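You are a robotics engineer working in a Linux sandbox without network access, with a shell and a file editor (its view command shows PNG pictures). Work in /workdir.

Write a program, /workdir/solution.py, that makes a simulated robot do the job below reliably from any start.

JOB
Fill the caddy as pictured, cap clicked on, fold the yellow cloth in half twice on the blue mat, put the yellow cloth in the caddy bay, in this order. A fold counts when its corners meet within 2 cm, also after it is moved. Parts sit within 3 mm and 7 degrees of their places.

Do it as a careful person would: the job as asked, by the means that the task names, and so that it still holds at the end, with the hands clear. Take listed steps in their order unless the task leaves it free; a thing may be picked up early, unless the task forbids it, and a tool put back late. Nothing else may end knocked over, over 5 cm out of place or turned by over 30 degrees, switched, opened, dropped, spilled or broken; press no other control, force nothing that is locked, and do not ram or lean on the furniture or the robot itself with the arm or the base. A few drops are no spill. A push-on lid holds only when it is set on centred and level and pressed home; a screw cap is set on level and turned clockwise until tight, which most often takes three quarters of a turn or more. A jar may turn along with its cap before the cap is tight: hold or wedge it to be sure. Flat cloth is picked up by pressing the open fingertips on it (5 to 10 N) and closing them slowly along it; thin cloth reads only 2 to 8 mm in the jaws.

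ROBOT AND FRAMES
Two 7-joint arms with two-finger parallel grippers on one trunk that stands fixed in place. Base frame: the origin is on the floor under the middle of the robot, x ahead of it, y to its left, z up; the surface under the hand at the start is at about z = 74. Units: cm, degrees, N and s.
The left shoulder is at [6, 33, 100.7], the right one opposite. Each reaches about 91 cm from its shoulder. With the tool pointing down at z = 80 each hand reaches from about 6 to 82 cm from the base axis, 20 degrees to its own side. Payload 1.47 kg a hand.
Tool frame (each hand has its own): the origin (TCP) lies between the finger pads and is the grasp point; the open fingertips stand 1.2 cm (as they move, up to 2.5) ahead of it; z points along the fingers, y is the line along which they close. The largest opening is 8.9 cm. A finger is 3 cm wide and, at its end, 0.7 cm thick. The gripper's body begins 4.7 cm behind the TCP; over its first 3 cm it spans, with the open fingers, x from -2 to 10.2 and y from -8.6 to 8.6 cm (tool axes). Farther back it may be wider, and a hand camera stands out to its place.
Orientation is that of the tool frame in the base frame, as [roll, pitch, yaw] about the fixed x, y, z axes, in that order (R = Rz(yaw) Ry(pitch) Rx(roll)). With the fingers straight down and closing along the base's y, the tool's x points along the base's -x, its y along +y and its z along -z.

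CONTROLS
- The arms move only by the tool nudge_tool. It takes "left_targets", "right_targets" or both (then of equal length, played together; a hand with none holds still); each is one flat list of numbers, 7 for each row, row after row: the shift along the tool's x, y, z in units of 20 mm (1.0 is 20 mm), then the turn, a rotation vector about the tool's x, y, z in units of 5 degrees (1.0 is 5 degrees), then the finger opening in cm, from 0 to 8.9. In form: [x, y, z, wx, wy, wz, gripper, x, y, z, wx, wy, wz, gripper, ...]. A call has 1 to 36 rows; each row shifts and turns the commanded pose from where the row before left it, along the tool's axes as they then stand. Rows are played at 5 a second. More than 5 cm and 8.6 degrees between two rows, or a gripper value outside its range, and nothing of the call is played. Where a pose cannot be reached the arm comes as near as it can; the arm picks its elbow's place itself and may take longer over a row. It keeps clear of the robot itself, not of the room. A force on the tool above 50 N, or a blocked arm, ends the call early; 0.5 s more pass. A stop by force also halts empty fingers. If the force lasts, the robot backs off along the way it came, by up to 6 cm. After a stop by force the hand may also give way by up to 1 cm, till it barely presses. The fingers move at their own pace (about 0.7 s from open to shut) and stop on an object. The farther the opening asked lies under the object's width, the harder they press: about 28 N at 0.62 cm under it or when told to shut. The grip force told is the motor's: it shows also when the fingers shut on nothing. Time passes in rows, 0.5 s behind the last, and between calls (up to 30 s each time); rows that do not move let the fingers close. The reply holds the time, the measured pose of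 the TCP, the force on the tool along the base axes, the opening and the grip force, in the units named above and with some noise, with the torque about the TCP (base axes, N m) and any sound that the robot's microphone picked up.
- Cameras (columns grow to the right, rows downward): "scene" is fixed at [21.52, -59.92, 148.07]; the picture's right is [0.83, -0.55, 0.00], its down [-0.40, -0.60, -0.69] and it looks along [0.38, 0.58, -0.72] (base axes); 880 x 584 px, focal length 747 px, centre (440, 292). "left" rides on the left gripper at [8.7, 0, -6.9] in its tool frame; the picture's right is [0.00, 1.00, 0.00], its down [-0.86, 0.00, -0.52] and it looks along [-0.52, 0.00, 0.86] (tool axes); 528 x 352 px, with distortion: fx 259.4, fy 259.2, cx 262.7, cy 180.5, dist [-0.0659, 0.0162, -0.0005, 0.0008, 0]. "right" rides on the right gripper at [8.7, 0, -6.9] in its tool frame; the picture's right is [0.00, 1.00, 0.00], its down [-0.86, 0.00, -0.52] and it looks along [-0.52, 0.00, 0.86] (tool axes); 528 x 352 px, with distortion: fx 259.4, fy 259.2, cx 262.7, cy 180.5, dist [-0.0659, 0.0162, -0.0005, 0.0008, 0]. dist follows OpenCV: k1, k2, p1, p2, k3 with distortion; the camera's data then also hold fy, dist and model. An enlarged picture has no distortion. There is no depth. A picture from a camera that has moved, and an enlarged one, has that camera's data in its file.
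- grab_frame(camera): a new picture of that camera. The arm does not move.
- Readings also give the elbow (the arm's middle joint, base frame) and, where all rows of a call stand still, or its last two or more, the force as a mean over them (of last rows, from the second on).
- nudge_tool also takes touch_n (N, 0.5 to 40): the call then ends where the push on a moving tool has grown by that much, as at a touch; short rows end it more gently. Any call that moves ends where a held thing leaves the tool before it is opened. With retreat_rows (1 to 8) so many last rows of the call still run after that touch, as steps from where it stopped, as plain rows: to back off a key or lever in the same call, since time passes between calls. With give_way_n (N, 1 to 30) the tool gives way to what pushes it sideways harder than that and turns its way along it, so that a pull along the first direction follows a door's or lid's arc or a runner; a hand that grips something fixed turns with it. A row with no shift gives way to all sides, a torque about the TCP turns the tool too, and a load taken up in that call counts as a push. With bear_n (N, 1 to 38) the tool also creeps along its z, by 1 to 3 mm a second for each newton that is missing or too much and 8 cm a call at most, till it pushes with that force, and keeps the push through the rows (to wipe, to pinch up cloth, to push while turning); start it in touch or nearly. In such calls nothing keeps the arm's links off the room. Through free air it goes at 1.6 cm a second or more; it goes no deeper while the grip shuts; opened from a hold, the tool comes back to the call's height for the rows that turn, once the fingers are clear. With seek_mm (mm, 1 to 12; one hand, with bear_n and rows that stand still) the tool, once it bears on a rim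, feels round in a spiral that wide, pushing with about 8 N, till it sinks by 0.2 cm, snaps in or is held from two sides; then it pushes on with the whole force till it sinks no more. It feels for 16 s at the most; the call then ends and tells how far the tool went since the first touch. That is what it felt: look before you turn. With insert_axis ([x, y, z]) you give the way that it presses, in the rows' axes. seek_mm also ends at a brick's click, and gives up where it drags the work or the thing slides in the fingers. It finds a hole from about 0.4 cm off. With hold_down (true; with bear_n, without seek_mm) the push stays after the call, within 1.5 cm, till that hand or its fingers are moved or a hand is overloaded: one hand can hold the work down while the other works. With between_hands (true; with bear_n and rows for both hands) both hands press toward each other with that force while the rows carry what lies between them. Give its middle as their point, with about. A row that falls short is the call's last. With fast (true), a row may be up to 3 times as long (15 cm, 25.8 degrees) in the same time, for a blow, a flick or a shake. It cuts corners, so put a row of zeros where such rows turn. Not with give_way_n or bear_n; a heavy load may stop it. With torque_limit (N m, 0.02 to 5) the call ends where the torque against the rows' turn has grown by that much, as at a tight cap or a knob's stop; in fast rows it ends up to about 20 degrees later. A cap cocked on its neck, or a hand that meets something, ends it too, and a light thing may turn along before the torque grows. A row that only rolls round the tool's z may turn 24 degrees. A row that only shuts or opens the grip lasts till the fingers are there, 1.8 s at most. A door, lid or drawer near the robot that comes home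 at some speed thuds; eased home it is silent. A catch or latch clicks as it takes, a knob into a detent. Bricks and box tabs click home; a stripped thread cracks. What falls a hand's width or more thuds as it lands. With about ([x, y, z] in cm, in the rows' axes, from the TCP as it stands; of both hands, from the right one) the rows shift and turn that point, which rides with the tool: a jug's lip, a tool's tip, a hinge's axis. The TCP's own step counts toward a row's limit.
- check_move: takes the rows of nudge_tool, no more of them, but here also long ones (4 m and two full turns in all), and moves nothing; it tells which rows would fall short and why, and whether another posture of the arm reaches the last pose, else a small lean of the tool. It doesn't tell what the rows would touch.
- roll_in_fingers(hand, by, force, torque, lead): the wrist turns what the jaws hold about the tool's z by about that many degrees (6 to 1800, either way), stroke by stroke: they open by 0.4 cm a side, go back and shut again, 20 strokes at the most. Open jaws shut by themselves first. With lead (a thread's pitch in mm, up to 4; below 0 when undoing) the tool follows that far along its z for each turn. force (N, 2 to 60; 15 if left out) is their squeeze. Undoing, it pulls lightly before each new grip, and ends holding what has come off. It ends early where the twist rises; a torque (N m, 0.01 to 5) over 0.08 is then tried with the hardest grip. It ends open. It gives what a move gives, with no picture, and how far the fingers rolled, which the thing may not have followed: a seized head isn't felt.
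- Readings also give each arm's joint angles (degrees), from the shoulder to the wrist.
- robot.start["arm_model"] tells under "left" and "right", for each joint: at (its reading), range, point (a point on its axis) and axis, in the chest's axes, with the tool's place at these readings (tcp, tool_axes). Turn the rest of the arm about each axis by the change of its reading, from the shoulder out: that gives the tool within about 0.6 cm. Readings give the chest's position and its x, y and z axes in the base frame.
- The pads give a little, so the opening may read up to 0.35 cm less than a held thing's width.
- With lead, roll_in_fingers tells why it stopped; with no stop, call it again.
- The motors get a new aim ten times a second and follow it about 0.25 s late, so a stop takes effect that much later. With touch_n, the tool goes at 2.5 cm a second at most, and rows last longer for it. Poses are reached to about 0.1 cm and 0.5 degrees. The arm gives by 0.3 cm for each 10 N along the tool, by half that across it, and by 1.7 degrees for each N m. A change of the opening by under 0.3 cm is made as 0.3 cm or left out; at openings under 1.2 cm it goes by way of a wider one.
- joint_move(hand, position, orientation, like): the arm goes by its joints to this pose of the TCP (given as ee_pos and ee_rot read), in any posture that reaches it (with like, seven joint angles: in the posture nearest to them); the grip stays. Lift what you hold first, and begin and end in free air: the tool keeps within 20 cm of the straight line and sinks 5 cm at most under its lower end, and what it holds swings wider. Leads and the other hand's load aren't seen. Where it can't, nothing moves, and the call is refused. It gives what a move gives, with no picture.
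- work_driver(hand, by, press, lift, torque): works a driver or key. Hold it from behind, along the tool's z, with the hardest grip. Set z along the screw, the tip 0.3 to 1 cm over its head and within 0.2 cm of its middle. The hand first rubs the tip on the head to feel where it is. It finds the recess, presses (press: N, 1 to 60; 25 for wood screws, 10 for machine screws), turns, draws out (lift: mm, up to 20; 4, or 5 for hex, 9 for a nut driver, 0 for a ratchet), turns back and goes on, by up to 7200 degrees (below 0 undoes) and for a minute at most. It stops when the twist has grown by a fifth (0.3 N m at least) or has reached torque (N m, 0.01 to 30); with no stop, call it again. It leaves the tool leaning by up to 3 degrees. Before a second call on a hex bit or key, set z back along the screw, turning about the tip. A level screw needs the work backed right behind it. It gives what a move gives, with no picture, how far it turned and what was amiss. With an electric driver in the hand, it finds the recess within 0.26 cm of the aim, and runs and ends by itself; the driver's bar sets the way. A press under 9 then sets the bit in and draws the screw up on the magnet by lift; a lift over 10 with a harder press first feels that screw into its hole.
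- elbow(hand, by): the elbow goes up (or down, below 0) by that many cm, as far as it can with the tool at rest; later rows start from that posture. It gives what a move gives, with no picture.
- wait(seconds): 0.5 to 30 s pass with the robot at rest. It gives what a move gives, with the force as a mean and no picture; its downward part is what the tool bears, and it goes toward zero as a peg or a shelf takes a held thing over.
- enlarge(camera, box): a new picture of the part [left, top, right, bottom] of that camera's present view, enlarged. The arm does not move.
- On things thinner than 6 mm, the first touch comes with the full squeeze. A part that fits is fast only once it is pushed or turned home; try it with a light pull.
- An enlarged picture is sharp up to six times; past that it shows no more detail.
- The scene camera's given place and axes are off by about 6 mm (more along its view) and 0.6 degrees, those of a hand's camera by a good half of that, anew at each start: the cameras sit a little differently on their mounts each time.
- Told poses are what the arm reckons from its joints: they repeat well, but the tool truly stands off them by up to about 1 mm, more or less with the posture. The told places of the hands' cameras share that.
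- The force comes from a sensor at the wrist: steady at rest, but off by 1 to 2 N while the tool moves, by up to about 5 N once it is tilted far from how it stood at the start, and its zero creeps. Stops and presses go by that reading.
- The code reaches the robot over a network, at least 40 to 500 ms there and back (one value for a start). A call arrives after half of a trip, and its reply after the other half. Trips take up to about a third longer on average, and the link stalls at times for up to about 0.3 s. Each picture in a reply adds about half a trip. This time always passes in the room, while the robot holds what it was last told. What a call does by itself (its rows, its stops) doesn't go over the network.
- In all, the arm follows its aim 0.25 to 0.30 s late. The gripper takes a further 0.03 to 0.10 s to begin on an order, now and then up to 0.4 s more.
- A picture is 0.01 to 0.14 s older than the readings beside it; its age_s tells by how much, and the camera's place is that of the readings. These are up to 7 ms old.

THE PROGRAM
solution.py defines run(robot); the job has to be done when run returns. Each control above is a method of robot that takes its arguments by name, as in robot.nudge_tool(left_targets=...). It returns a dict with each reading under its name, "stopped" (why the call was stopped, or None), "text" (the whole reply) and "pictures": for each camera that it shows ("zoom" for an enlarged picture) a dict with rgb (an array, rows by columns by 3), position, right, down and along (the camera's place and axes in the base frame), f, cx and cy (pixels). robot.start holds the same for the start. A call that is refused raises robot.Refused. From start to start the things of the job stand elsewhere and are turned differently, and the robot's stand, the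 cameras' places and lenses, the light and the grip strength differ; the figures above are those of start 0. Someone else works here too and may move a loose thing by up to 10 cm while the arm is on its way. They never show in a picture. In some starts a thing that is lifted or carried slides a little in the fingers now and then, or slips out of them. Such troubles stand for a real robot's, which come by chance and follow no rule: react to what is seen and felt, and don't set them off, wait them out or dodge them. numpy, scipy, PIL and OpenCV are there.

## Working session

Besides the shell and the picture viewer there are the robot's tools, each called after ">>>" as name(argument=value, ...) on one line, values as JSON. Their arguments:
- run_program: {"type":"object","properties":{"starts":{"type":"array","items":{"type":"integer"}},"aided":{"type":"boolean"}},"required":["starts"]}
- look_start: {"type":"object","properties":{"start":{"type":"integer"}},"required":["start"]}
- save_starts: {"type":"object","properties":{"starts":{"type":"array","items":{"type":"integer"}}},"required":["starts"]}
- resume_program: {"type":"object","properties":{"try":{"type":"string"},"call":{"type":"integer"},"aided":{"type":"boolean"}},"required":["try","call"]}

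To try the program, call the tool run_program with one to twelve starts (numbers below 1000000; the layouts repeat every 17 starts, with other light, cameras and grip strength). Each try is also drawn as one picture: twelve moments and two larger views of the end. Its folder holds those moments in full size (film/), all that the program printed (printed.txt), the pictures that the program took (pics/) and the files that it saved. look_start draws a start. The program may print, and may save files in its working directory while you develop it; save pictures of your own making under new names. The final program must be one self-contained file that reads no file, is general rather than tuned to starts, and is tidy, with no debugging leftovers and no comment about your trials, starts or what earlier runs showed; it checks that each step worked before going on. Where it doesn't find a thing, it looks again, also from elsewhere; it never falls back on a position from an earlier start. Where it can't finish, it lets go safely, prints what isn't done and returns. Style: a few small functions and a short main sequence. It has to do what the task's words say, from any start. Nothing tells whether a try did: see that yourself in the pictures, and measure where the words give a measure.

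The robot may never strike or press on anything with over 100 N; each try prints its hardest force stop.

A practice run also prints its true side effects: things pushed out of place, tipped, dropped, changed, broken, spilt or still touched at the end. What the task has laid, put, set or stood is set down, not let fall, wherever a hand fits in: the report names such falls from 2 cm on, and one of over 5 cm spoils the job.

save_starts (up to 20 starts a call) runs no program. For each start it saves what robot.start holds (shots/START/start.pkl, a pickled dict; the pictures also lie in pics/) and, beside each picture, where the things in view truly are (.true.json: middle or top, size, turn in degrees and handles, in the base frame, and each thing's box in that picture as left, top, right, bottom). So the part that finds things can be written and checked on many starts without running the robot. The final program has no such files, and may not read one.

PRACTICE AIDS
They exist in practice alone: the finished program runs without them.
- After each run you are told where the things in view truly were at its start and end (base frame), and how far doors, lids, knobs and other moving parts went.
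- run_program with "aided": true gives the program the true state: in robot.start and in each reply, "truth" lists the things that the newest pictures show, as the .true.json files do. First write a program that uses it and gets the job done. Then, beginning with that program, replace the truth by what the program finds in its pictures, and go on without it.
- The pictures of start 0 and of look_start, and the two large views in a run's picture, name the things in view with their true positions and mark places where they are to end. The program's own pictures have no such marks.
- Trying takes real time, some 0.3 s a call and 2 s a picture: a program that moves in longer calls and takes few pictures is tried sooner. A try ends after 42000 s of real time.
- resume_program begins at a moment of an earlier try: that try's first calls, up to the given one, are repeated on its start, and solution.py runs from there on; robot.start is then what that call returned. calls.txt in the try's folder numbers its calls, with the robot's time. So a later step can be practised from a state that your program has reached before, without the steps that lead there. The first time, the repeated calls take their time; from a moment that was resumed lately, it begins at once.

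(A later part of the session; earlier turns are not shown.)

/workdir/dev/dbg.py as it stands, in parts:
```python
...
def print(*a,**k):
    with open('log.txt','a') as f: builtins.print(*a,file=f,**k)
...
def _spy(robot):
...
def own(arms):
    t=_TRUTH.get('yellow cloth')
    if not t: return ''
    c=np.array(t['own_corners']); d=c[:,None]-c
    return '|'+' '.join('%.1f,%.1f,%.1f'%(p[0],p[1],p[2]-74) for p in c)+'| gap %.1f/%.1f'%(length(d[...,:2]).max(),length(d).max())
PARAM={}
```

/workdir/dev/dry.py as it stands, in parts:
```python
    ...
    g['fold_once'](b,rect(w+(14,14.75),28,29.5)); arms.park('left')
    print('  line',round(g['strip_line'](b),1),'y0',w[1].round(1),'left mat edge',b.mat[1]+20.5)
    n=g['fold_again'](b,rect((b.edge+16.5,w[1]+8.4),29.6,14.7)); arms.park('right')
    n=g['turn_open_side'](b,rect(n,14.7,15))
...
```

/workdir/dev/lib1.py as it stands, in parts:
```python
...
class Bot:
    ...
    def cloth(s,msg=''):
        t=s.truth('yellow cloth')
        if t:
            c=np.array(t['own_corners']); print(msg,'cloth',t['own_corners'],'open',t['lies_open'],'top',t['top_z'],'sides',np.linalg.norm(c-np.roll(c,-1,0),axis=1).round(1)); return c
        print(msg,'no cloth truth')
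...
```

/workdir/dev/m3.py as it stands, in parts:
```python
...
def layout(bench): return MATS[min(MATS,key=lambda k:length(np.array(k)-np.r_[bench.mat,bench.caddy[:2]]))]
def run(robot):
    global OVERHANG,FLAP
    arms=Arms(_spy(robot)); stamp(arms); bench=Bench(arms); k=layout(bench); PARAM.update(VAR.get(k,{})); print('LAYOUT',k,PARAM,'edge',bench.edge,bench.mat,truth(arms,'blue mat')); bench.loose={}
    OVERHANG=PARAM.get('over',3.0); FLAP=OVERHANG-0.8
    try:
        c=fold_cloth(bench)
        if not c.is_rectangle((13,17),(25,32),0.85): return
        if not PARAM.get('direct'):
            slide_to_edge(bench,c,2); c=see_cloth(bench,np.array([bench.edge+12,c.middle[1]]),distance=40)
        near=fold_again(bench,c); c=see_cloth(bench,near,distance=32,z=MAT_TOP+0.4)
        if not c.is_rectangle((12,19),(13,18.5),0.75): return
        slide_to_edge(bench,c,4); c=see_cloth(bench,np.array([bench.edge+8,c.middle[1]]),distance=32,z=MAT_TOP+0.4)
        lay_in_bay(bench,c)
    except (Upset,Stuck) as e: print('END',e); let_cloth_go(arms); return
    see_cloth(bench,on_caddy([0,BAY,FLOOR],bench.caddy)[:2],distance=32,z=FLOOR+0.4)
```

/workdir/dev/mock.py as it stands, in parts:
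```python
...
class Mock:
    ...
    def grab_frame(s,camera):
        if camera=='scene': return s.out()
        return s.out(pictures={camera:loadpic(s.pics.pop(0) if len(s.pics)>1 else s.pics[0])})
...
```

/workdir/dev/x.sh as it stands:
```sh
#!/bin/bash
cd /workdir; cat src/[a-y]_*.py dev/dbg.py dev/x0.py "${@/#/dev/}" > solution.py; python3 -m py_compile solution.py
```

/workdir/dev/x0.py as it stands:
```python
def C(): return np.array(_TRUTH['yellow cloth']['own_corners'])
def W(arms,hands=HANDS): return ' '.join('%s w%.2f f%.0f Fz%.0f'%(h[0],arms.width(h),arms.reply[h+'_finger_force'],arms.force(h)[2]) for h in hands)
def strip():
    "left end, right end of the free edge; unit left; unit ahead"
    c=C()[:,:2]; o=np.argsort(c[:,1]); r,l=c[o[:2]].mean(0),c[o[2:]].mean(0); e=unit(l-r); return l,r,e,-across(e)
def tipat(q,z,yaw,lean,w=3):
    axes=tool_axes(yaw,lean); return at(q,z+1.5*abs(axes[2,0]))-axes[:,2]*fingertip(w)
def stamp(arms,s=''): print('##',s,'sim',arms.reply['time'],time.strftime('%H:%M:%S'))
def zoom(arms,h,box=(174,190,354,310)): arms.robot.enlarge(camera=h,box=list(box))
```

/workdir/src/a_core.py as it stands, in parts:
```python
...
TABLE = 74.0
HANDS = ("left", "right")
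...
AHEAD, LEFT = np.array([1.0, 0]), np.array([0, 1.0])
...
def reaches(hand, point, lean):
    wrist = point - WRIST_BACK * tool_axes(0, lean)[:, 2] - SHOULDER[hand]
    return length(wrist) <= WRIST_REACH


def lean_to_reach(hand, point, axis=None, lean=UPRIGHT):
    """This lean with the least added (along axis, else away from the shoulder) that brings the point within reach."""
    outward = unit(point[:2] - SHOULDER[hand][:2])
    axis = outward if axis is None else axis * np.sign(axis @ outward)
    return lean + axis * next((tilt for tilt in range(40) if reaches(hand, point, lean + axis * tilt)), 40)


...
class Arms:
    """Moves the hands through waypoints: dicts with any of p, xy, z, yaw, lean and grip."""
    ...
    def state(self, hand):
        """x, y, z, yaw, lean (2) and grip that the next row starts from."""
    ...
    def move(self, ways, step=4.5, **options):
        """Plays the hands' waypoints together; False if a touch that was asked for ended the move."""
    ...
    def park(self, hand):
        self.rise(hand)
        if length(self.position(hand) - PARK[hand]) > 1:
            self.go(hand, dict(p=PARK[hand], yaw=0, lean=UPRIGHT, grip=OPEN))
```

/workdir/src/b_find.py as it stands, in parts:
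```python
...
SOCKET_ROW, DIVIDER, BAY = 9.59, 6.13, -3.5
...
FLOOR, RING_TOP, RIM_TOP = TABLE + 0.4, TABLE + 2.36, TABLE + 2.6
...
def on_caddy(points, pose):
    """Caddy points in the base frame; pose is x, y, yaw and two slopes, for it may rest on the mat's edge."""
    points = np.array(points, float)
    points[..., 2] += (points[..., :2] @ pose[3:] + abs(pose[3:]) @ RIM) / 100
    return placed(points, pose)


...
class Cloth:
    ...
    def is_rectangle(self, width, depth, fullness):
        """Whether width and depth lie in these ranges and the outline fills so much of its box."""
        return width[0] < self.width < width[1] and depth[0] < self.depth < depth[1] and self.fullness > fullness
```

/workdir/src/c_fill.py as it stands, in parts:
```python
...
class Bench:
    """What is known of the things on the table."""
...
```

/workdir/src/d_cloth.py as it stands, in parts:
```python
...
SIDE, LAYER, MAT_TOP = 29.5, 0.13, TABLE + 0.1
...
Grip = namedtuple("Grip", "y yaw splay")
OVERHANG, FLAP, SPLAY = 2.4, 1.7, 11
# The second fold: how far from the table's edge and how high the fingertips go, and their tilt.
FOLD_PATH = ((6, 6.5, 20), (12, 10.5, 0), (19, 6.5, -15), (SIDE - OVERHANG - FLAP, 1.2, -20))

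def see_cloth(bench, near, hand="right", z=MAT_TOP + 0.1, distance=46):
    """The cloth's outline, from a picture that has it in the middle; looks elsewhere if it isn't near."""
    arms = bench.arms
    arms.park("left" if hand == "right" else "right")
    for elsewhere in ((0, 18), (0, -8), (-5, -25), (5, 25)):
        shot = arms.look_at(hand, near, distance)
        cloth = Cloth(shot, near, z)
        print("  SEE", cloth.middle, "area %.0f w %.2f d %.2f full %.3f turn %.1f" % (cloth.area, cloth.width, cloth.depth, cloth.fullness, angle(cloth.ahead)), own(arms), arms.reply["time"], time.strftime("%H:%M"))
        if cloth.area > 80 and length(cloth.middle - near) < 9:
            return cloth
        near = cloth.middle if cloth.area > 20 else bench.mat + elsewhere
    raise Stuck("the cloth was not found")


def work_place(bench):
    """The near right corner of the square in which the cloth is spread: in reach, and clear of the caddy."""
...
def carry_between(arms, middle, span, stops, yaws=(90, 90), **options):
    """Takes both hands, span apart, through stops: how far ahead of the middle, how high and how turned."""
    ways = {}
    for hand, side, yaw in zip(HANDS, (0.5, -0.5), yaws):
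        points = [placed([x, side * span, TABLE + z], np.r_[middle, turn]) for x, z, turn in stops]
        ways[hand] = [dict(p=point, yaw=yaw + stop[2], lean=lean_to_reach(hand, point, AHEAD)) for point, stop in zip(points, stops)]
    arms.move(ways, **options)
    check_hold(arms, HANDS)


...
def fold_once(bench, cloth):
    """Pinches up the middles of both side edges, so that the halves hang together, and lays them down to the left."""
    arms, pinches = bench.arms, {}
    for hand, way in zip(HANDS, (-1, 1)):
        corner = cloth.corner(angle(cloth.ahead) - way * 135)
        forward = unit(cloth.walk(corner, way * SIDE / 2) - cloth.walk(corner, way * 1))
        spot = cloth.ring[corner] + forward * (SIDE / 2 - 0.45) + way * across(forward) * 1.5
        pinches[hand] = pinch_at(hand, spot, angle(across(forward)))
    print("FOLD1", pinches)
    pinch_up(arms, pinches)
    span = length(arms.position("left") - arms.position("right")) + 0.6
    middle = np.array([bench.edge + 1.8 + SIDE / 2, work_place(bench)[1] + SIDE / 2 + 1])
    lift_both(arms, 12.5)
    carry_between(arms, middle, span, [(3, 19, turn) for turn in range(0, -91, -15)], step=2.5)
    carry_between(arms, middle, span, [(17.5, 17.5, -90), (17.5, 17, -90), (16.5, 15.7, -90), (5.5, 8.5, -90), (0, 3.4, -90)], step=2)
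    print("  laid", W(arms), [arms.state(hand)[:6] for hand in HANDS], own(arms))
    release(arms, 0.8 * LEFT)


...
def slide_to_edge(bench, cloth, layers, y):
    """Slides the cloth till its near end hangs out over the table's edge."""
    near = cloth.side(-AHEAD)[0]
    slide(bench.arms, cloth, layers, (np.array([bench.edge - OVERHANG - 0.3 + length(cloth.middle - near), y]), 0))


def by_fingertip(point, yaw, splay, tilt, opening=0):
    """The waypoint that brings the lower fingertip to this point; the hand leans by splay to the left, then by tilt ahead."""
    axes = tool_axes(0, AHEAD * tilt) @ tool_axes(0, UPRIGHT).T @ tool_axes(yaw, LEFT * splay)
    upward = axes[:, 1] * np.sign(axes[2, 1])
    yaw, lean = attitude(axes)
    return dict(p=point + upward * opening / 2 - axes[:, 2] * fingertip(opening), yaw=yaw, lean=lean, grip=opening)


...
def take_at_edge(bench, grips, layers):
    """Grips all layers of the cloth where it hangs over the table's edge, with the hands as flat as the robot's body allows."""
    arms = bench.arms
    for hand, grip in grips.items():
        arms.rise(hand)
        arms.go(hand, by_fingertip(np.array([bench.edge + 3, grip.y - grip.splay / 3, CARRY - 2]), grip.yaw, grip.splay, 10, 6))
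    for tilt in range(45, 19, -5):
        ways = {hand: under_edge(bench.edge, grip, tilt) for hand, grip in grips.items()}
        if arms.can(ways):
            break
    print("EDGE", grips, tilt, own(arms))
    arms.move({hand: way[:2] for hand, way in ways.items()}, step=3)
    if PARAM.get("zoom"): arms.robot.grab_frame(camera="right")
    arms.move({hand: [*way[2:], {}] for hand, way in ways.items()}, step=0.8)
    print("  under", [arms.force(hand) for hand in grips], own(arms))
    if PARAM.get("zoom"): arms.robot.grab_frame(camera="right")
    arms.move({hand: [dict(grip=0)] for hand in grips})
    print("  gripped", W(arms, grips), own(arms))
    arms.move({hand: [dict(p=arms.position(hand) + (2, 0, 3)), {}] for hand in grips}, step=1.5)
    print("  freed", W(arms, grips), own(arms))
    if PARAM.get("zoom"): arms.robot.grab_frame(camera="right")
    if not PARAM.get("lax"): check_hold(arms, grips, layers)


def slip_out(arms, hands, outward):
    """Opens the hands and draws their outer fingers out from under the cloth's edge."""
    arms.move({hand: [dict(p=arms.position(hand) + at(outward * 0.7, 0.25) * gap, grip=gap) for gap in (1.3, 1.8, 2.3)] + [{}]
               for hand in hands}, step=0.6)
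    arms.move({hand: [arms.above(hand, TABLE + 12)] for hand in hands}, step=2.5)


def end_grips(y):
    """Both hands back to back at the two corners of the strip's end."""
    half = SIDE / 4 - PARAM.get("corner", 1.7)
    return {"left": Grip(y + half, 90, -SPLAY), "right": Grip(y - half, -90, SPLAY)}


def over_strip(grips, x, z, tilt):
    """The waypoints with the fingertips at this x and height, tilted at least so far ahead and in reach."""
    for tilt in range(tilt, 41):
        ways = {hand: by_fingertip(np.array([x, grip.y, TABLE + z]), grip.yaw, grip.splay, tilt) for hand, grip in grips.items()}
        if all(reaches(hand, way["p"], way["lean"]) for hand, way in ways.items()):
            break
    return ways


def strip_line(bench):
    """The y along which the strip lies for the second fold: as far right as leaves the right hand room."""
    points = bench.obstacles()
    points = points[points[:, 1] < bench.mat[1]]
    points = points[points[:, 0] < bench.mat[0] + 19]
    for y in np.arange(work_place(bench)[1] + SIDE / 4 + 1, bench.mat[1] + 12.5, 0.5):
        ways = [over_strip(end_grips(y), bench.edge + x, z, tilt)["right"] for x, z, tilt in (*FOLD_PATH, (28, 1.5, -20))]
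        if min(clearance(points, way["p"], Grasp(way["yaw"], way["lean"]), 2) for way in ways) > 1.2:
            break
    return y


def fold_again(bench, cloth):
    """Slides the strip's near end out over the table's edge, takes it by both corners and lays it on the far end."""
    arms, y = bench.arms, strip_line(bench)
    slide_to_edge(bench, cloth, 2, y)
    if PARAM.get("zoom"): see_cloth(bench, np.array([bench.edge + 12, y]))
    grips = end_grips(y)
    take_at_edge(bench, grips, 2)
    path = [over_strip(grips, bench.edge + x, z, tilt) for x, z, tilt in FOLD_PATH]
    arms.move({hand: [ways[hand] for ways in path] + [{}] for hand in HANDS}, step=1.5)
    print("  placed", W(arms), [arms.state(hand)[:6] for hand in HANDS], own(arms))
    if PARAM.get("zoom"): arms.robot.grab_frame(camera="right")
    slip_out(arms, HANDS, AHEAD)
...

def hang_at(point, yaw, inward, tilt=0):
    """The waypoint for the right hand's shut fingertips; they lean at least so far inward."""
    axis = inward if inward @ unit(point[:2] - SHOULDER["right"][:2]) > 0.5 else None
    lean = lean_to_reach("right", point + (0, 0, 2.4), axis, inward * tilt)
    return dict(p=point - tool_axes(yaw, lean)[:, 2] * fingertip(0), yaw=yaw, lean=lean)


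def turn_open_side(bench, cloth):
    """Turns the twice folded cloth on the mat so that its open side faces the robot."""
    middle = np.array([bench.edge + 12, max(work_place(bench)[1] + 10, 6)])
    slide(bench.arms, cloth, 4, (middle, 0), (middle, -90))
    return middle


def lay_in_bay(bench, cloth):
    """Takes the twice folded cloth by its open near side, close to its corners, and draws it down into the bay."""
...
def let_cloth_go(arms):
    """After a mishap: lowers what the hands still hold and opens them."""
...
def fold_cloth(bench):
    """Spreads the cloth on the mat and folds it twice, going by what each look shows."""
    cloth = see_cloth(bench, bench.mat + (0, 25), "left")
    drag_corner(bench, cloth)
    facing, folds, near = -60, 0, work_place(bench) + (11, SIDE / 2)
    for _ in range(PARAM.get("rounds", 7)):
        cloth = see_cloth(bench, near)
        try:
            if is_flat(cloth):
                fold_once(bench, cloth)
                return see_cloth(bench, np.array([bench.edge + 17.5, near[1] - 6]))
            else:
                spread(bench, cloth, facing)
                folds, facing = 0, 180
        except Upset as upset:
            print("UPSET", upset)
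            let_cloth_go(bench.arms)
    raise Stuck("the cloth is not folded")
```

```bash
cd /workdir; python3 - <<'E'
s=open('src/d_cloth.py').read()
a=s.index('def end_grips'); b=s.index('def hang_at')
s=s[:a]+'''def over_strip(grips, x, z, tilt):
    """The waypoints with the fingertips at this x and height, tilted at least so far ahead and in reach."""
    for tilt in range(tilt, 41):
        ways = {hand: by_fingertip(np.array([x, grip.y, TABLE + z]), grip.yaw, grip.splay, tilt) for hand, grip in grips.items()}
        if all(reaches(hand, way["p"] + (1, 0, 0), way["lean"]) for hand, way in ways.items()):
            break
    return ways


def fold_again(bench, cloth):
    """Slides the strip's near end out over the table's edge, takes it there and lays it on the far end."""
    arms, y = bench.arms, cloth.middle[1]
    slide_to_edge(bench, cloth, 2, y)
    if PARAM.get("zoom"): see_cloth(bench, np.array([bench.edge + 14, y]))
    hand = "left" if bench.edge > 37 else "right"
    grips = {hand: Grip(y - PARAM.get("off", 1.5), 90, 0)}
    if PARAM.get("two"): grips = {"left": Grip(y + 5.7, 90, -9), "right": Grip(y - 5.7, -90, 9)}
    for other in HANDS:
        if other not in grips: arms.park(other)
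    take_at_edge(bench, grips, 2)
    h = PARAM.get("h", 5)
    stops = [(4, 4, 20), (12, h, 0), (19, min(h, 6), -5), (cloth.depth - OVERHANG - FLAP - 2, 3, -10), (cloth.depth - OVERHANG - FLAP, 1.2, -20)]
    path = [over_strip(grips, bench.edge + x, z, tilt) for x, z, tilt in stops]
    for part in (path[:2], path[2:3], path[3:]):
        arms.move({hand: [ways[hand] for ways in part] for hand in grips}, step=1.5)
        print("  placed", W(arms, grips), [arms.state(hand)[:6] for hand in grips], own(arms))
        if PARAM.get("zoom"): arms.robot.grab_frame(camera=hand)
    slip_out(arms, grips, AHEAD)
    return np.array([bench.edge + 20, y])


'''+s[b:]
a=s.index('# The second fold: how far'); b=s.index('\n\ndef see_cloth')
s=s[:a]+s[b:]
s=s.replace("OVERHANG, FLAP, SPLAY = 2.4, 1.7, 11","OVERHANG, FLAP = 2.4, 1.7")
s=s.replace("lean=lean_to_reach(hand, point, AHEAD)) for point, stop","lean=lean_to_reach(hand, point, None if stop[2] else AHEAD)) for point, stop")
s=s.replace("work_place(bench)[1] + SIDE / 2 + 1])","max(work_place(bench)[1], 0) + SIDE / 2 + 1])")
s=s.replace("np.array([bench.edge + 17.5, near[1] - 6]))","np.array([bench.edge + 17.5, max(near[1] - 6, 8)]))")
s=s.replace("middle = np.array([bench.edge + 12, max(work_place(bench)[1] + 10, 6)])","middle = np.array([bench.edge + 12, cloth.middle[1] + 2])")
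s=s.replace("    if PARAM.get(\"zoom\"): arms.robot.grab_frame(camera=\"right\")\n    arms.move({hand: [*way[2:]","    if PARAM.get(\"zoom\"): arms.robot.grab_frame(camera=hand)\n    arms.move({hand: [*way[2:]")
s=s.replace('''    if PARAM.get("zoom"): arms.robot.grab_frame(camera="right")
    arms.move({hand: [dict(grip=0)] for hand in grips})''','''    if PARAM.get("zoom"): arms.robot.grab_frame(camera=hand)
    arms.move({hand: [dict(grip=0)] for hand in grips})''')
s=s.replace('''    if PARAM.get("zoom"): arms.robot.grab_frame(camera="right")
    if not PARAM.get("lax")''','''    if not PARAM.get("lax")''')
open('src/d_cloth.py','w').write(s)
s=open('dev/m3.py').read()
a=s.index('def run')
s=s[:a]+'''def run(robot):
    arms=Arms(_spy(robot)); stamp(arms); bench=Bench(arms); k=layout(bench); PARAM.update(VAR.get(k,{})); print('LAYOUT',k,PARAM,'edge',bench.edge); bench.loose={}
    try:
        c=fold_cloth(bench)
        if not c.is_rectangle((13,17),(25,32),0.85): return
        near=fold_again(bench,c); c=see_cloth(bench,near,distance=34,z=MAT_TOP+0.4)
        if not c.is_rectangle((12,19),(12,18.5),0.7): return
        near=turn_open_side(bench,c); c=see_cloth(bench,near,distance=34,z=MAT_TOP+0.4)
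        lay_in_bay(bench,c)
    except (Upset,Stuck) as e: print('END',e); let_cloth_go(arms); return
    see_cloth(bench,on_caddy([0,BAY,FLOOR],bench.caddy)[:2],distance=32,z=FLOOR+0.4)
'''
open('dev/m3.py','w').write(s)
E
cat > dev/v.py <<'E'
VAR={k:dict(zoom=1,rounds=6,lax=1) for k in range(17)}
for k,off,h,sb in ((0,1.5,5,2.5),(1,0,5,1),(2,2.5,5,2.5),(3,1.5,7,2.5),(5,0,7,3.5),(7,2.5,7,1),(8,1.5,4,2.5),(9,1.5,5,3.5),(14,1.5,10,1),(16,1.5,5,2.5)): VAR[k].update(off=off,h=h,setback=sb)
for k in (4,11): VAR[k].update(two=1,h=8)
E
dev/x.sh v.py m3.py; sed -i "s/print('  line',round(g\['strip_line'\](b),1),'y0',w\[1\].round(1),'left mat edge',b.mat\[1\]+20.5)//; s/w\[1\]+8.4/max(w[1],0)+8.4/" dev/dry.py; python3 dev/dry.py 2>&1 | grep -B1 "REACH\|WRIST\|Error\|File" | tail -30
```

```text
(no output)
```

```bash
cd /workdir && ls && ls src dev runs | head -150 && wc -l src/*.py solution.py
```

```text
__pycache__
dev
montage.py
pics
runs
shots
solution.py
src
start0
tmp
dev:
b.sh
dbg.py
dry.py
e1.py
e10.py
e11.py
e12.py
e13.py
e14.py
e15.py
e16.py
e17.py
e18.py
e19.py
e2.py
e20.py
e3.py
e4.py
e5.py
e6.py
e7.py
e8.py
e9.py
kin.py
last.sh
lastn.sh
lib0.py
lib1.py
lib2.py
lib3.py
lib4.py
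lib5.py
m1.py
m2.py
m3.py
mk.sh
mock.py
mon.py
old_d_cloth.txt
old_d_cloth2.txt
seq.py
tab.py
v.py
vis.py
x.sh
x0.py
x1.py
x2.py

runs:
002_start1
003_start1
005_start10
005_start3
005_start5
006_start1
006_start10
006_start14
006_start3
006_start5
006_start8
007_start10
008_start1
008_start10
008_start14
008_start3
009_start3
010_start10
011_start0
011_start1
011_start10
011_start14
011_start2
011_start3
011_start5
011_start8
012_start0
012_start10
012_start14
012_start16
012_start2
012_start3
012_start8
012_start9
013_start0
013_start10
013_start14
013_start16
013_start2
013_start3
013_start8
013_start9
014_start0
014_start10
014_start14
014_start16
014_start2
014_start3
014_start8
014_start9
015_start8
016_start16
017_start16
018_start16
019_start16
020_start16
021_start16
022_start0
022_start10
022_start12
022_start14
022_start16
022_start2
022_start3
022_start5
022_start8
022_start9
023_start16
024_start16
025_start16
026_start16
027_start8
028_start8
029_start8
030_start0
031_start0
031_start11
031_start16
031_start2
031_start3
031_start8
032_start0
032_start10
032_start11
032_start14
032_start16
032_start2
032_start3
032_start6
033_start3
034_start0
034_start1
034_start10
034_start11
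034_start14
034_start16
034_start2
034_start3
034_start5
   266 src/a_core.py
   238 src/b_find.py
   270 src/c_fill.py
   315 src/d_cloth.py
  1143 solution.py
  2232 total
```

```bash
cd /workdir && cat src/a_core.py
```

```text
"""Fill the cleaning caddy, fold the yellow cloth twice on the blue mat and lay it in the caddy's bay.

Units are cm, degrees and N, in the base frame.  A hand's attitude is a yaw (where its camera side
points) and a lean (a level vector, in degrees, toward which the fingertips swing out).
"""
from collections import namedtuple

import cv2
import numpy as np
from scipy.ndimage import gaussian_filter1d, minimum_filter1d
from scipy.optimize import least_squares
from scipy.spatial.transform import Rotation

TABLE = 74.0
HANDS = ("left", "right")
SHOULDER = {"left": np.array([6, 33, 100.7]), "right": np.array([6, -33, 100.7])}
WRIST_BACK, WRIST_REACH = 24, 68.5
OPEN, GIVE = 8.9, 0.042
CARRY = TABLE + 19
PARK = {"left": np.array([35, 46, 104.0]), "right": np.array([42, -24, 104.0])}
CAMERA, CLEAR_SIGHT = np.array([8.7, 0, -6.9]), np.array([-0.33, 0, 0.944])
UPRIGHT = np.zeros(2)
AHEAD, LEFT = np.array([1.0, 0]), np.array([0, 1.0])


class Stuck(Exception):
    """A step could not be finished."""


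class Upset(Exception):
    """A move was stopped by a knock or a slip."""


# ---------------------------------------------------------------- geometry

def at(xy, z):
    return np.array([xy[0], xy[1], z], float)


def length(v):
    return np.linalg.norm(v, axis=-1)


def unit(v):
    return v / np.maximum(length(v), 1e-9)[..., None]


def angle(v):
    return np.degrees(np.arctan2(v[1], v[0]))


def heading(degrees):
    return np.stack([np.cos(np.radians(degrees)), np.sin(np.radians(degrees))], -1)


def wrap(degrees):
    return (degrees + 180) % 360 - 180


def across(v):
    """The level vector turned a quarter turn to the left."""
    return np.stack([-v[..., 1], v[..., 0]], -1)


def placed(points, pose):
    """Points given in a frame that stands at pose (x, y, yaw), in the base frame."""
    out = np.array(points, float)
    ahead = heading(pose[2])
    out[..., :2] = pose[:2] + out[..., :1] * ahead + out[..., 1:2] * across(ahead)
    return out


def tool_axes(yaw, lean):
    swing = Rotation.from_rotvec([lean[1], -lean[0], 0], degrees=True)
    return (swing * Rotation.from_euler("xyz", [180, 0, yaw], degrees=True)).as_matrix()


def attitude(axes):
    """The yaw and lean of these tool axes."""
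    lean = unit(axes[:2, 2]) * np.degrees(np.arccos(np.clip(-axes[2, 2], -1, 1)))
    return -angle((tool_axes(0, lean).T @ axes)[:, 0]), lean


def fingertip(opening):
    """How far the fingertips stand ahead of the TCP."""
    return 5.5 * np.sqrt(1 - ((opening / 2 - 0.9) / 5.5) ** 2) - 3


def reaches(hand, point, lean):
    wrist = point - WRIST_BACK * tool_axes(0, lean)[:, 2] - SHOULDER[hand]
    return length(wrist) <= WRIST_REACH


def lean_to_reach(hand, point, axis=None, lean=UPRIGHT):
    """This lean with the least added (along axis, else away from the shoulder) that brings the point within reach."""
    outward = unit(point[:2] - SHOULDER[hand][:2])
    axis = outward if axis is None else axis * np.sign(axis @ outward)
    return lean + axis * next((tilt for tilt in range(40) if reaches(hand, point, lean + axis * tilt)), 40)


# ---------------------------------------------------------------- pictures

class Shot:
    """A picture with its camera; mount (3 shifts, 3 turns) corrects the camera's told place."""

    def __init__(self, picture, mount):
        self.picture = picture
        self.rgb = np.ascontiguousarray(picture["rgb"], np.float32)
        self.remount(mount)

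    def remount(self, mount):
        axes = np.array([self.picture[name] for name in ("right", "down", "along")], float)
        self.eye = np.array(self.picture["position"], float) + mount[:3] @ axes
        self.axes = Rotation.from_rotvec(mount[3:], degrees=True).as_matrix() @ axes

    def pixel(self, points):
        seen = (points - self.eye) @ self.axes.T
        x, y = np.moveaxis(np.clip(seen[..., :2] / np.maximum(seen[..., 2:], 0.1), -1.6, 1.6), -1, 0)
        k1, k2, p1, p2, k3 = self.picture.get("dist", [0] * 5)
        r2 = x * x + y * y
        gain = 1 + r2 * (k1 + r2 * (k2 + r2 * k3))
        x, y = (x * gain + 2 * p1 * x * y + p2 * (r2 + 2 * x * x),
                y * gain + 2 * p2 * x * y + p1 * (r2 + 2 * y * y))
        f = self.picture["f"]
        return np.stack([self.picture["cx"] + f * x, self.picture["cy"] + self.picture.get("fy", f) * y], -1)

    def colour(self, points):
        """The colours at these points; black outside the picture."""
        pixels = self.pixel(points).astype(np.float32).reshape(-1, 2)
        padded = np.resize(pixels, (len(pixels) // 1000 + 1, 1000, 2))
        colours = cv2.remap(self.rgb, padded, None, cv2.INTER_LINEAR).reshape(-1, 3)
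        return colours[:len(pixels)].reshape(points.shape)


def grid(centre, half, step, z):
    """Points on a level square, indexed by x, then y."""
    offsets = np.arange(-half, half + step / 2, step)
    x, y = np.meshgrid(centre[0] + offsets, centre[1] + offsets, indexing="ij")
    return np.stack([x, y, np.full_like(x, z)], -1)


def has_colour(rgb, hue, spread, saturation):
    hsv = cv2.cvtColor(np.ascontiguousarray(rgb, np.float32).reshape(-1, 1, 3), cv2.COLOR_RGB2HSV).reshape(rgb.shape)
    return (abs(wrap(hsv[..., 0] - hue)) < spread) & (hsv[..., 1] > saturation) & (hsv[..., 2] > 30)


# ---------------------------------------------------------------- arms

class Arms:
    """Moves the hands through waypoints: dicts with any of p, xy, z, yaw, lean and grip."""

    FIELDS = {"p": slice(0, 3), "xy": slice(0, 2), "z": 2, "yaw": 3, "lean": slice(4, 6), "grip": 6}

    def __init__(self, robot):
        self.robot, self.reply = robot, robot.start
        self.grip = {hand: min(self.width(hand), OPEN) for hand in HANDS}
        self.mount = {hand: np.zeros(6) for hand in HANDS}
        self.aimed = {}

    def position(self, hand):
        return np.array(self.reply[hand + "_ee_pos"], float)

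    def width(self, hand):
        return self.reply[hand + "_gripper_width"]

    def force(self, hand):
        return np.array(self.reply[hand + "_wrist_force"], float)

    def state(self, hand):
        """x, y, z, yaw, lean (2) and grip that the next row starts from."""
        if hand in self.aimed:
            return self.aimed[hand].copy()
        yaw, lean = attitude(Rotation.from_euler("xyz", self.reply[hand + "_ee_rot"], degrees=True).as_matrix())
        wound = self.reply[hand + "_joint angles"][6] * (1 if hand == "left" else -1)
        wound += angle(self.position(hand) - SHOULDER[hand])
        return np.r_[self.position(hand), wound + wrap(yaw - wound), lean, self.grip[hand]]

    def _path(self, ways, step):
        now = {hand: self.state(hand) for hand in ways}
        path = {hand: [] for hand in ways}
        for waypoints in zip(*ways.values()):
            goal = {hand: now[hand].copy() for hand in ways}
            for hand, waypoint in zip(ways, waypoints):
                for name, value in waypoint.items():
                    goal[hand][self.FIELDS[name]] = value
            gaps = [goal[hand] - now[hand] for hand in ways]
            count = int(max(max(length(gap[:3]) / step, length(gap[3:6]) / 7.8) for gap in gaps)) + 1
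            for hand in ways:
                states = np.linspace(now[hand], goal[hand], count + 1)[1:]
                states[:, 6] = goal[hand][6]
                path[hand] += list(states)
            now = goal
        return path

    def _rows(self, hand, states):
        rows, before = [], self.state(hand)
        for state in states:
            axes = tool_axes(before[3], before[4:6])
            turn = Rotation.from_matrix(axes.T @ tool_axes(state[3], state[4:6])).as_rotvec(degrees=True)
            rows += [*(state[:3] - before[:3]) @ axes / 2, *turn / 5, state[6]]
            before = state
        return [float(number) for number in rows]

    def move(self, ways, step=4.5, **options):
        """Plays the hands' waypoints together; False if a touch that was asked for ended the move."""
        path = self._path(ways, step)
        for first in range(0, len(next(iter(path.values()))), 36):
            piece = {hand: states[first:first + 36] for hand, states in path.items()}
            rows = {hand + "_targets": self._rows(hand, states) for hand, states in piece.items()}
            self.reply = self.robot.nudge_tool(**rows, **options)
            for hand, states in piece.items():
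                self.grip[hand], self.aimed[hand] = states[-1][6], states[-1]
                pressing = length(self.force(hand)) > 4 and length(self.position(hand) - states[-1][:3]) < 3
                if self.reply["stopped"] or "bear_n" in options or not pressing:
                    del self.aimed[hand]
                if "bear_n" in options and not self.reply["stopped"]:
                    self.aimed[hand] = self.state(hand) - np.eye(7)[2] * GIVE * options["bear_n"]
            if self.reply["stopped"]:
                if "touch_n" in options and "as much as was asked" in self.reply["stopped"]:
                    return False
                raise Upset(self.reply["stopped"])
        return True

    def go(self, hand, *waypoints, **options):
        return self.move({hand: waypoints}, **options)

    def can(self, ways):
        """Whether the hands would get through these waypoints."""
        rows = {hand + "_targets": self._rows(hand, states) for hand, states in self._path(ways, 4.5).items()}
        return "fall short" not in self.robot.check_move(**rows)["text"]

    def unwind(self, hand, point, yaw):
        """Goes to the point with the elbow up and the wrist in the middle of its range."""
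        side = 1 if hand == "left" else -1
        swing = -side * float(angle(point - SHOULDER[hand]))
        self.aimed.pop(hand, None)
        self.reply = self.robot.joint_move(hand=hand, position=[float(v) for v in point], orientation=[180, 0, yaw],
                                           like=[swing, 0, 0, 115, 0, 65, swing + side * yaw])

    def look(self, hand):
        return Shot(self.robot.grab_frame(camera=hand)["pictures"][hand], self.mount[hand])

    def look_at(self, hand, xy, distance=44, yaw=0):
        """A picture from that far off, with xy in the middle of what the fingers leave free."""
        for tilt in range(45):
            lean = heading(yaw) * 15 + unit(xy - SHOULDER[hand][:2]) * tilt
            point = at(xy, TABLE) - tool_axes(yaw, lean) @ (CAMERA + distance * CLEAR_SIGHT)
            if reaches(hand, point, lean):
                break
        self.rise(hand)
        self.go(hand, dict(p=point, yaw=yaw, lean=lean, grip=OPEN))
        return self.look(hand)

    def above(self, hand, z):
        """The waypoint over the hand's place, at least this high."""
        point = at(self.position(hand), max(self.position(hand)[2], z))
        return dict(p=point, lean=lean_to_reach(hand, point, lean=self.state(hand)[4:6]))

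    def rise(self, hand):
        if self.position(hand)[2] < CARRY - 1:
            self.go(hand, self.above(hand, CARRY))

    def park(self, hand):
        self.rise(hand)
        if length(self.position(hand) - PARK[hand]) > 1:
            self.go(hand, dict(p=PARK[hand], yaw=0, lean=UPRIGHT, grip=OPEN))
```

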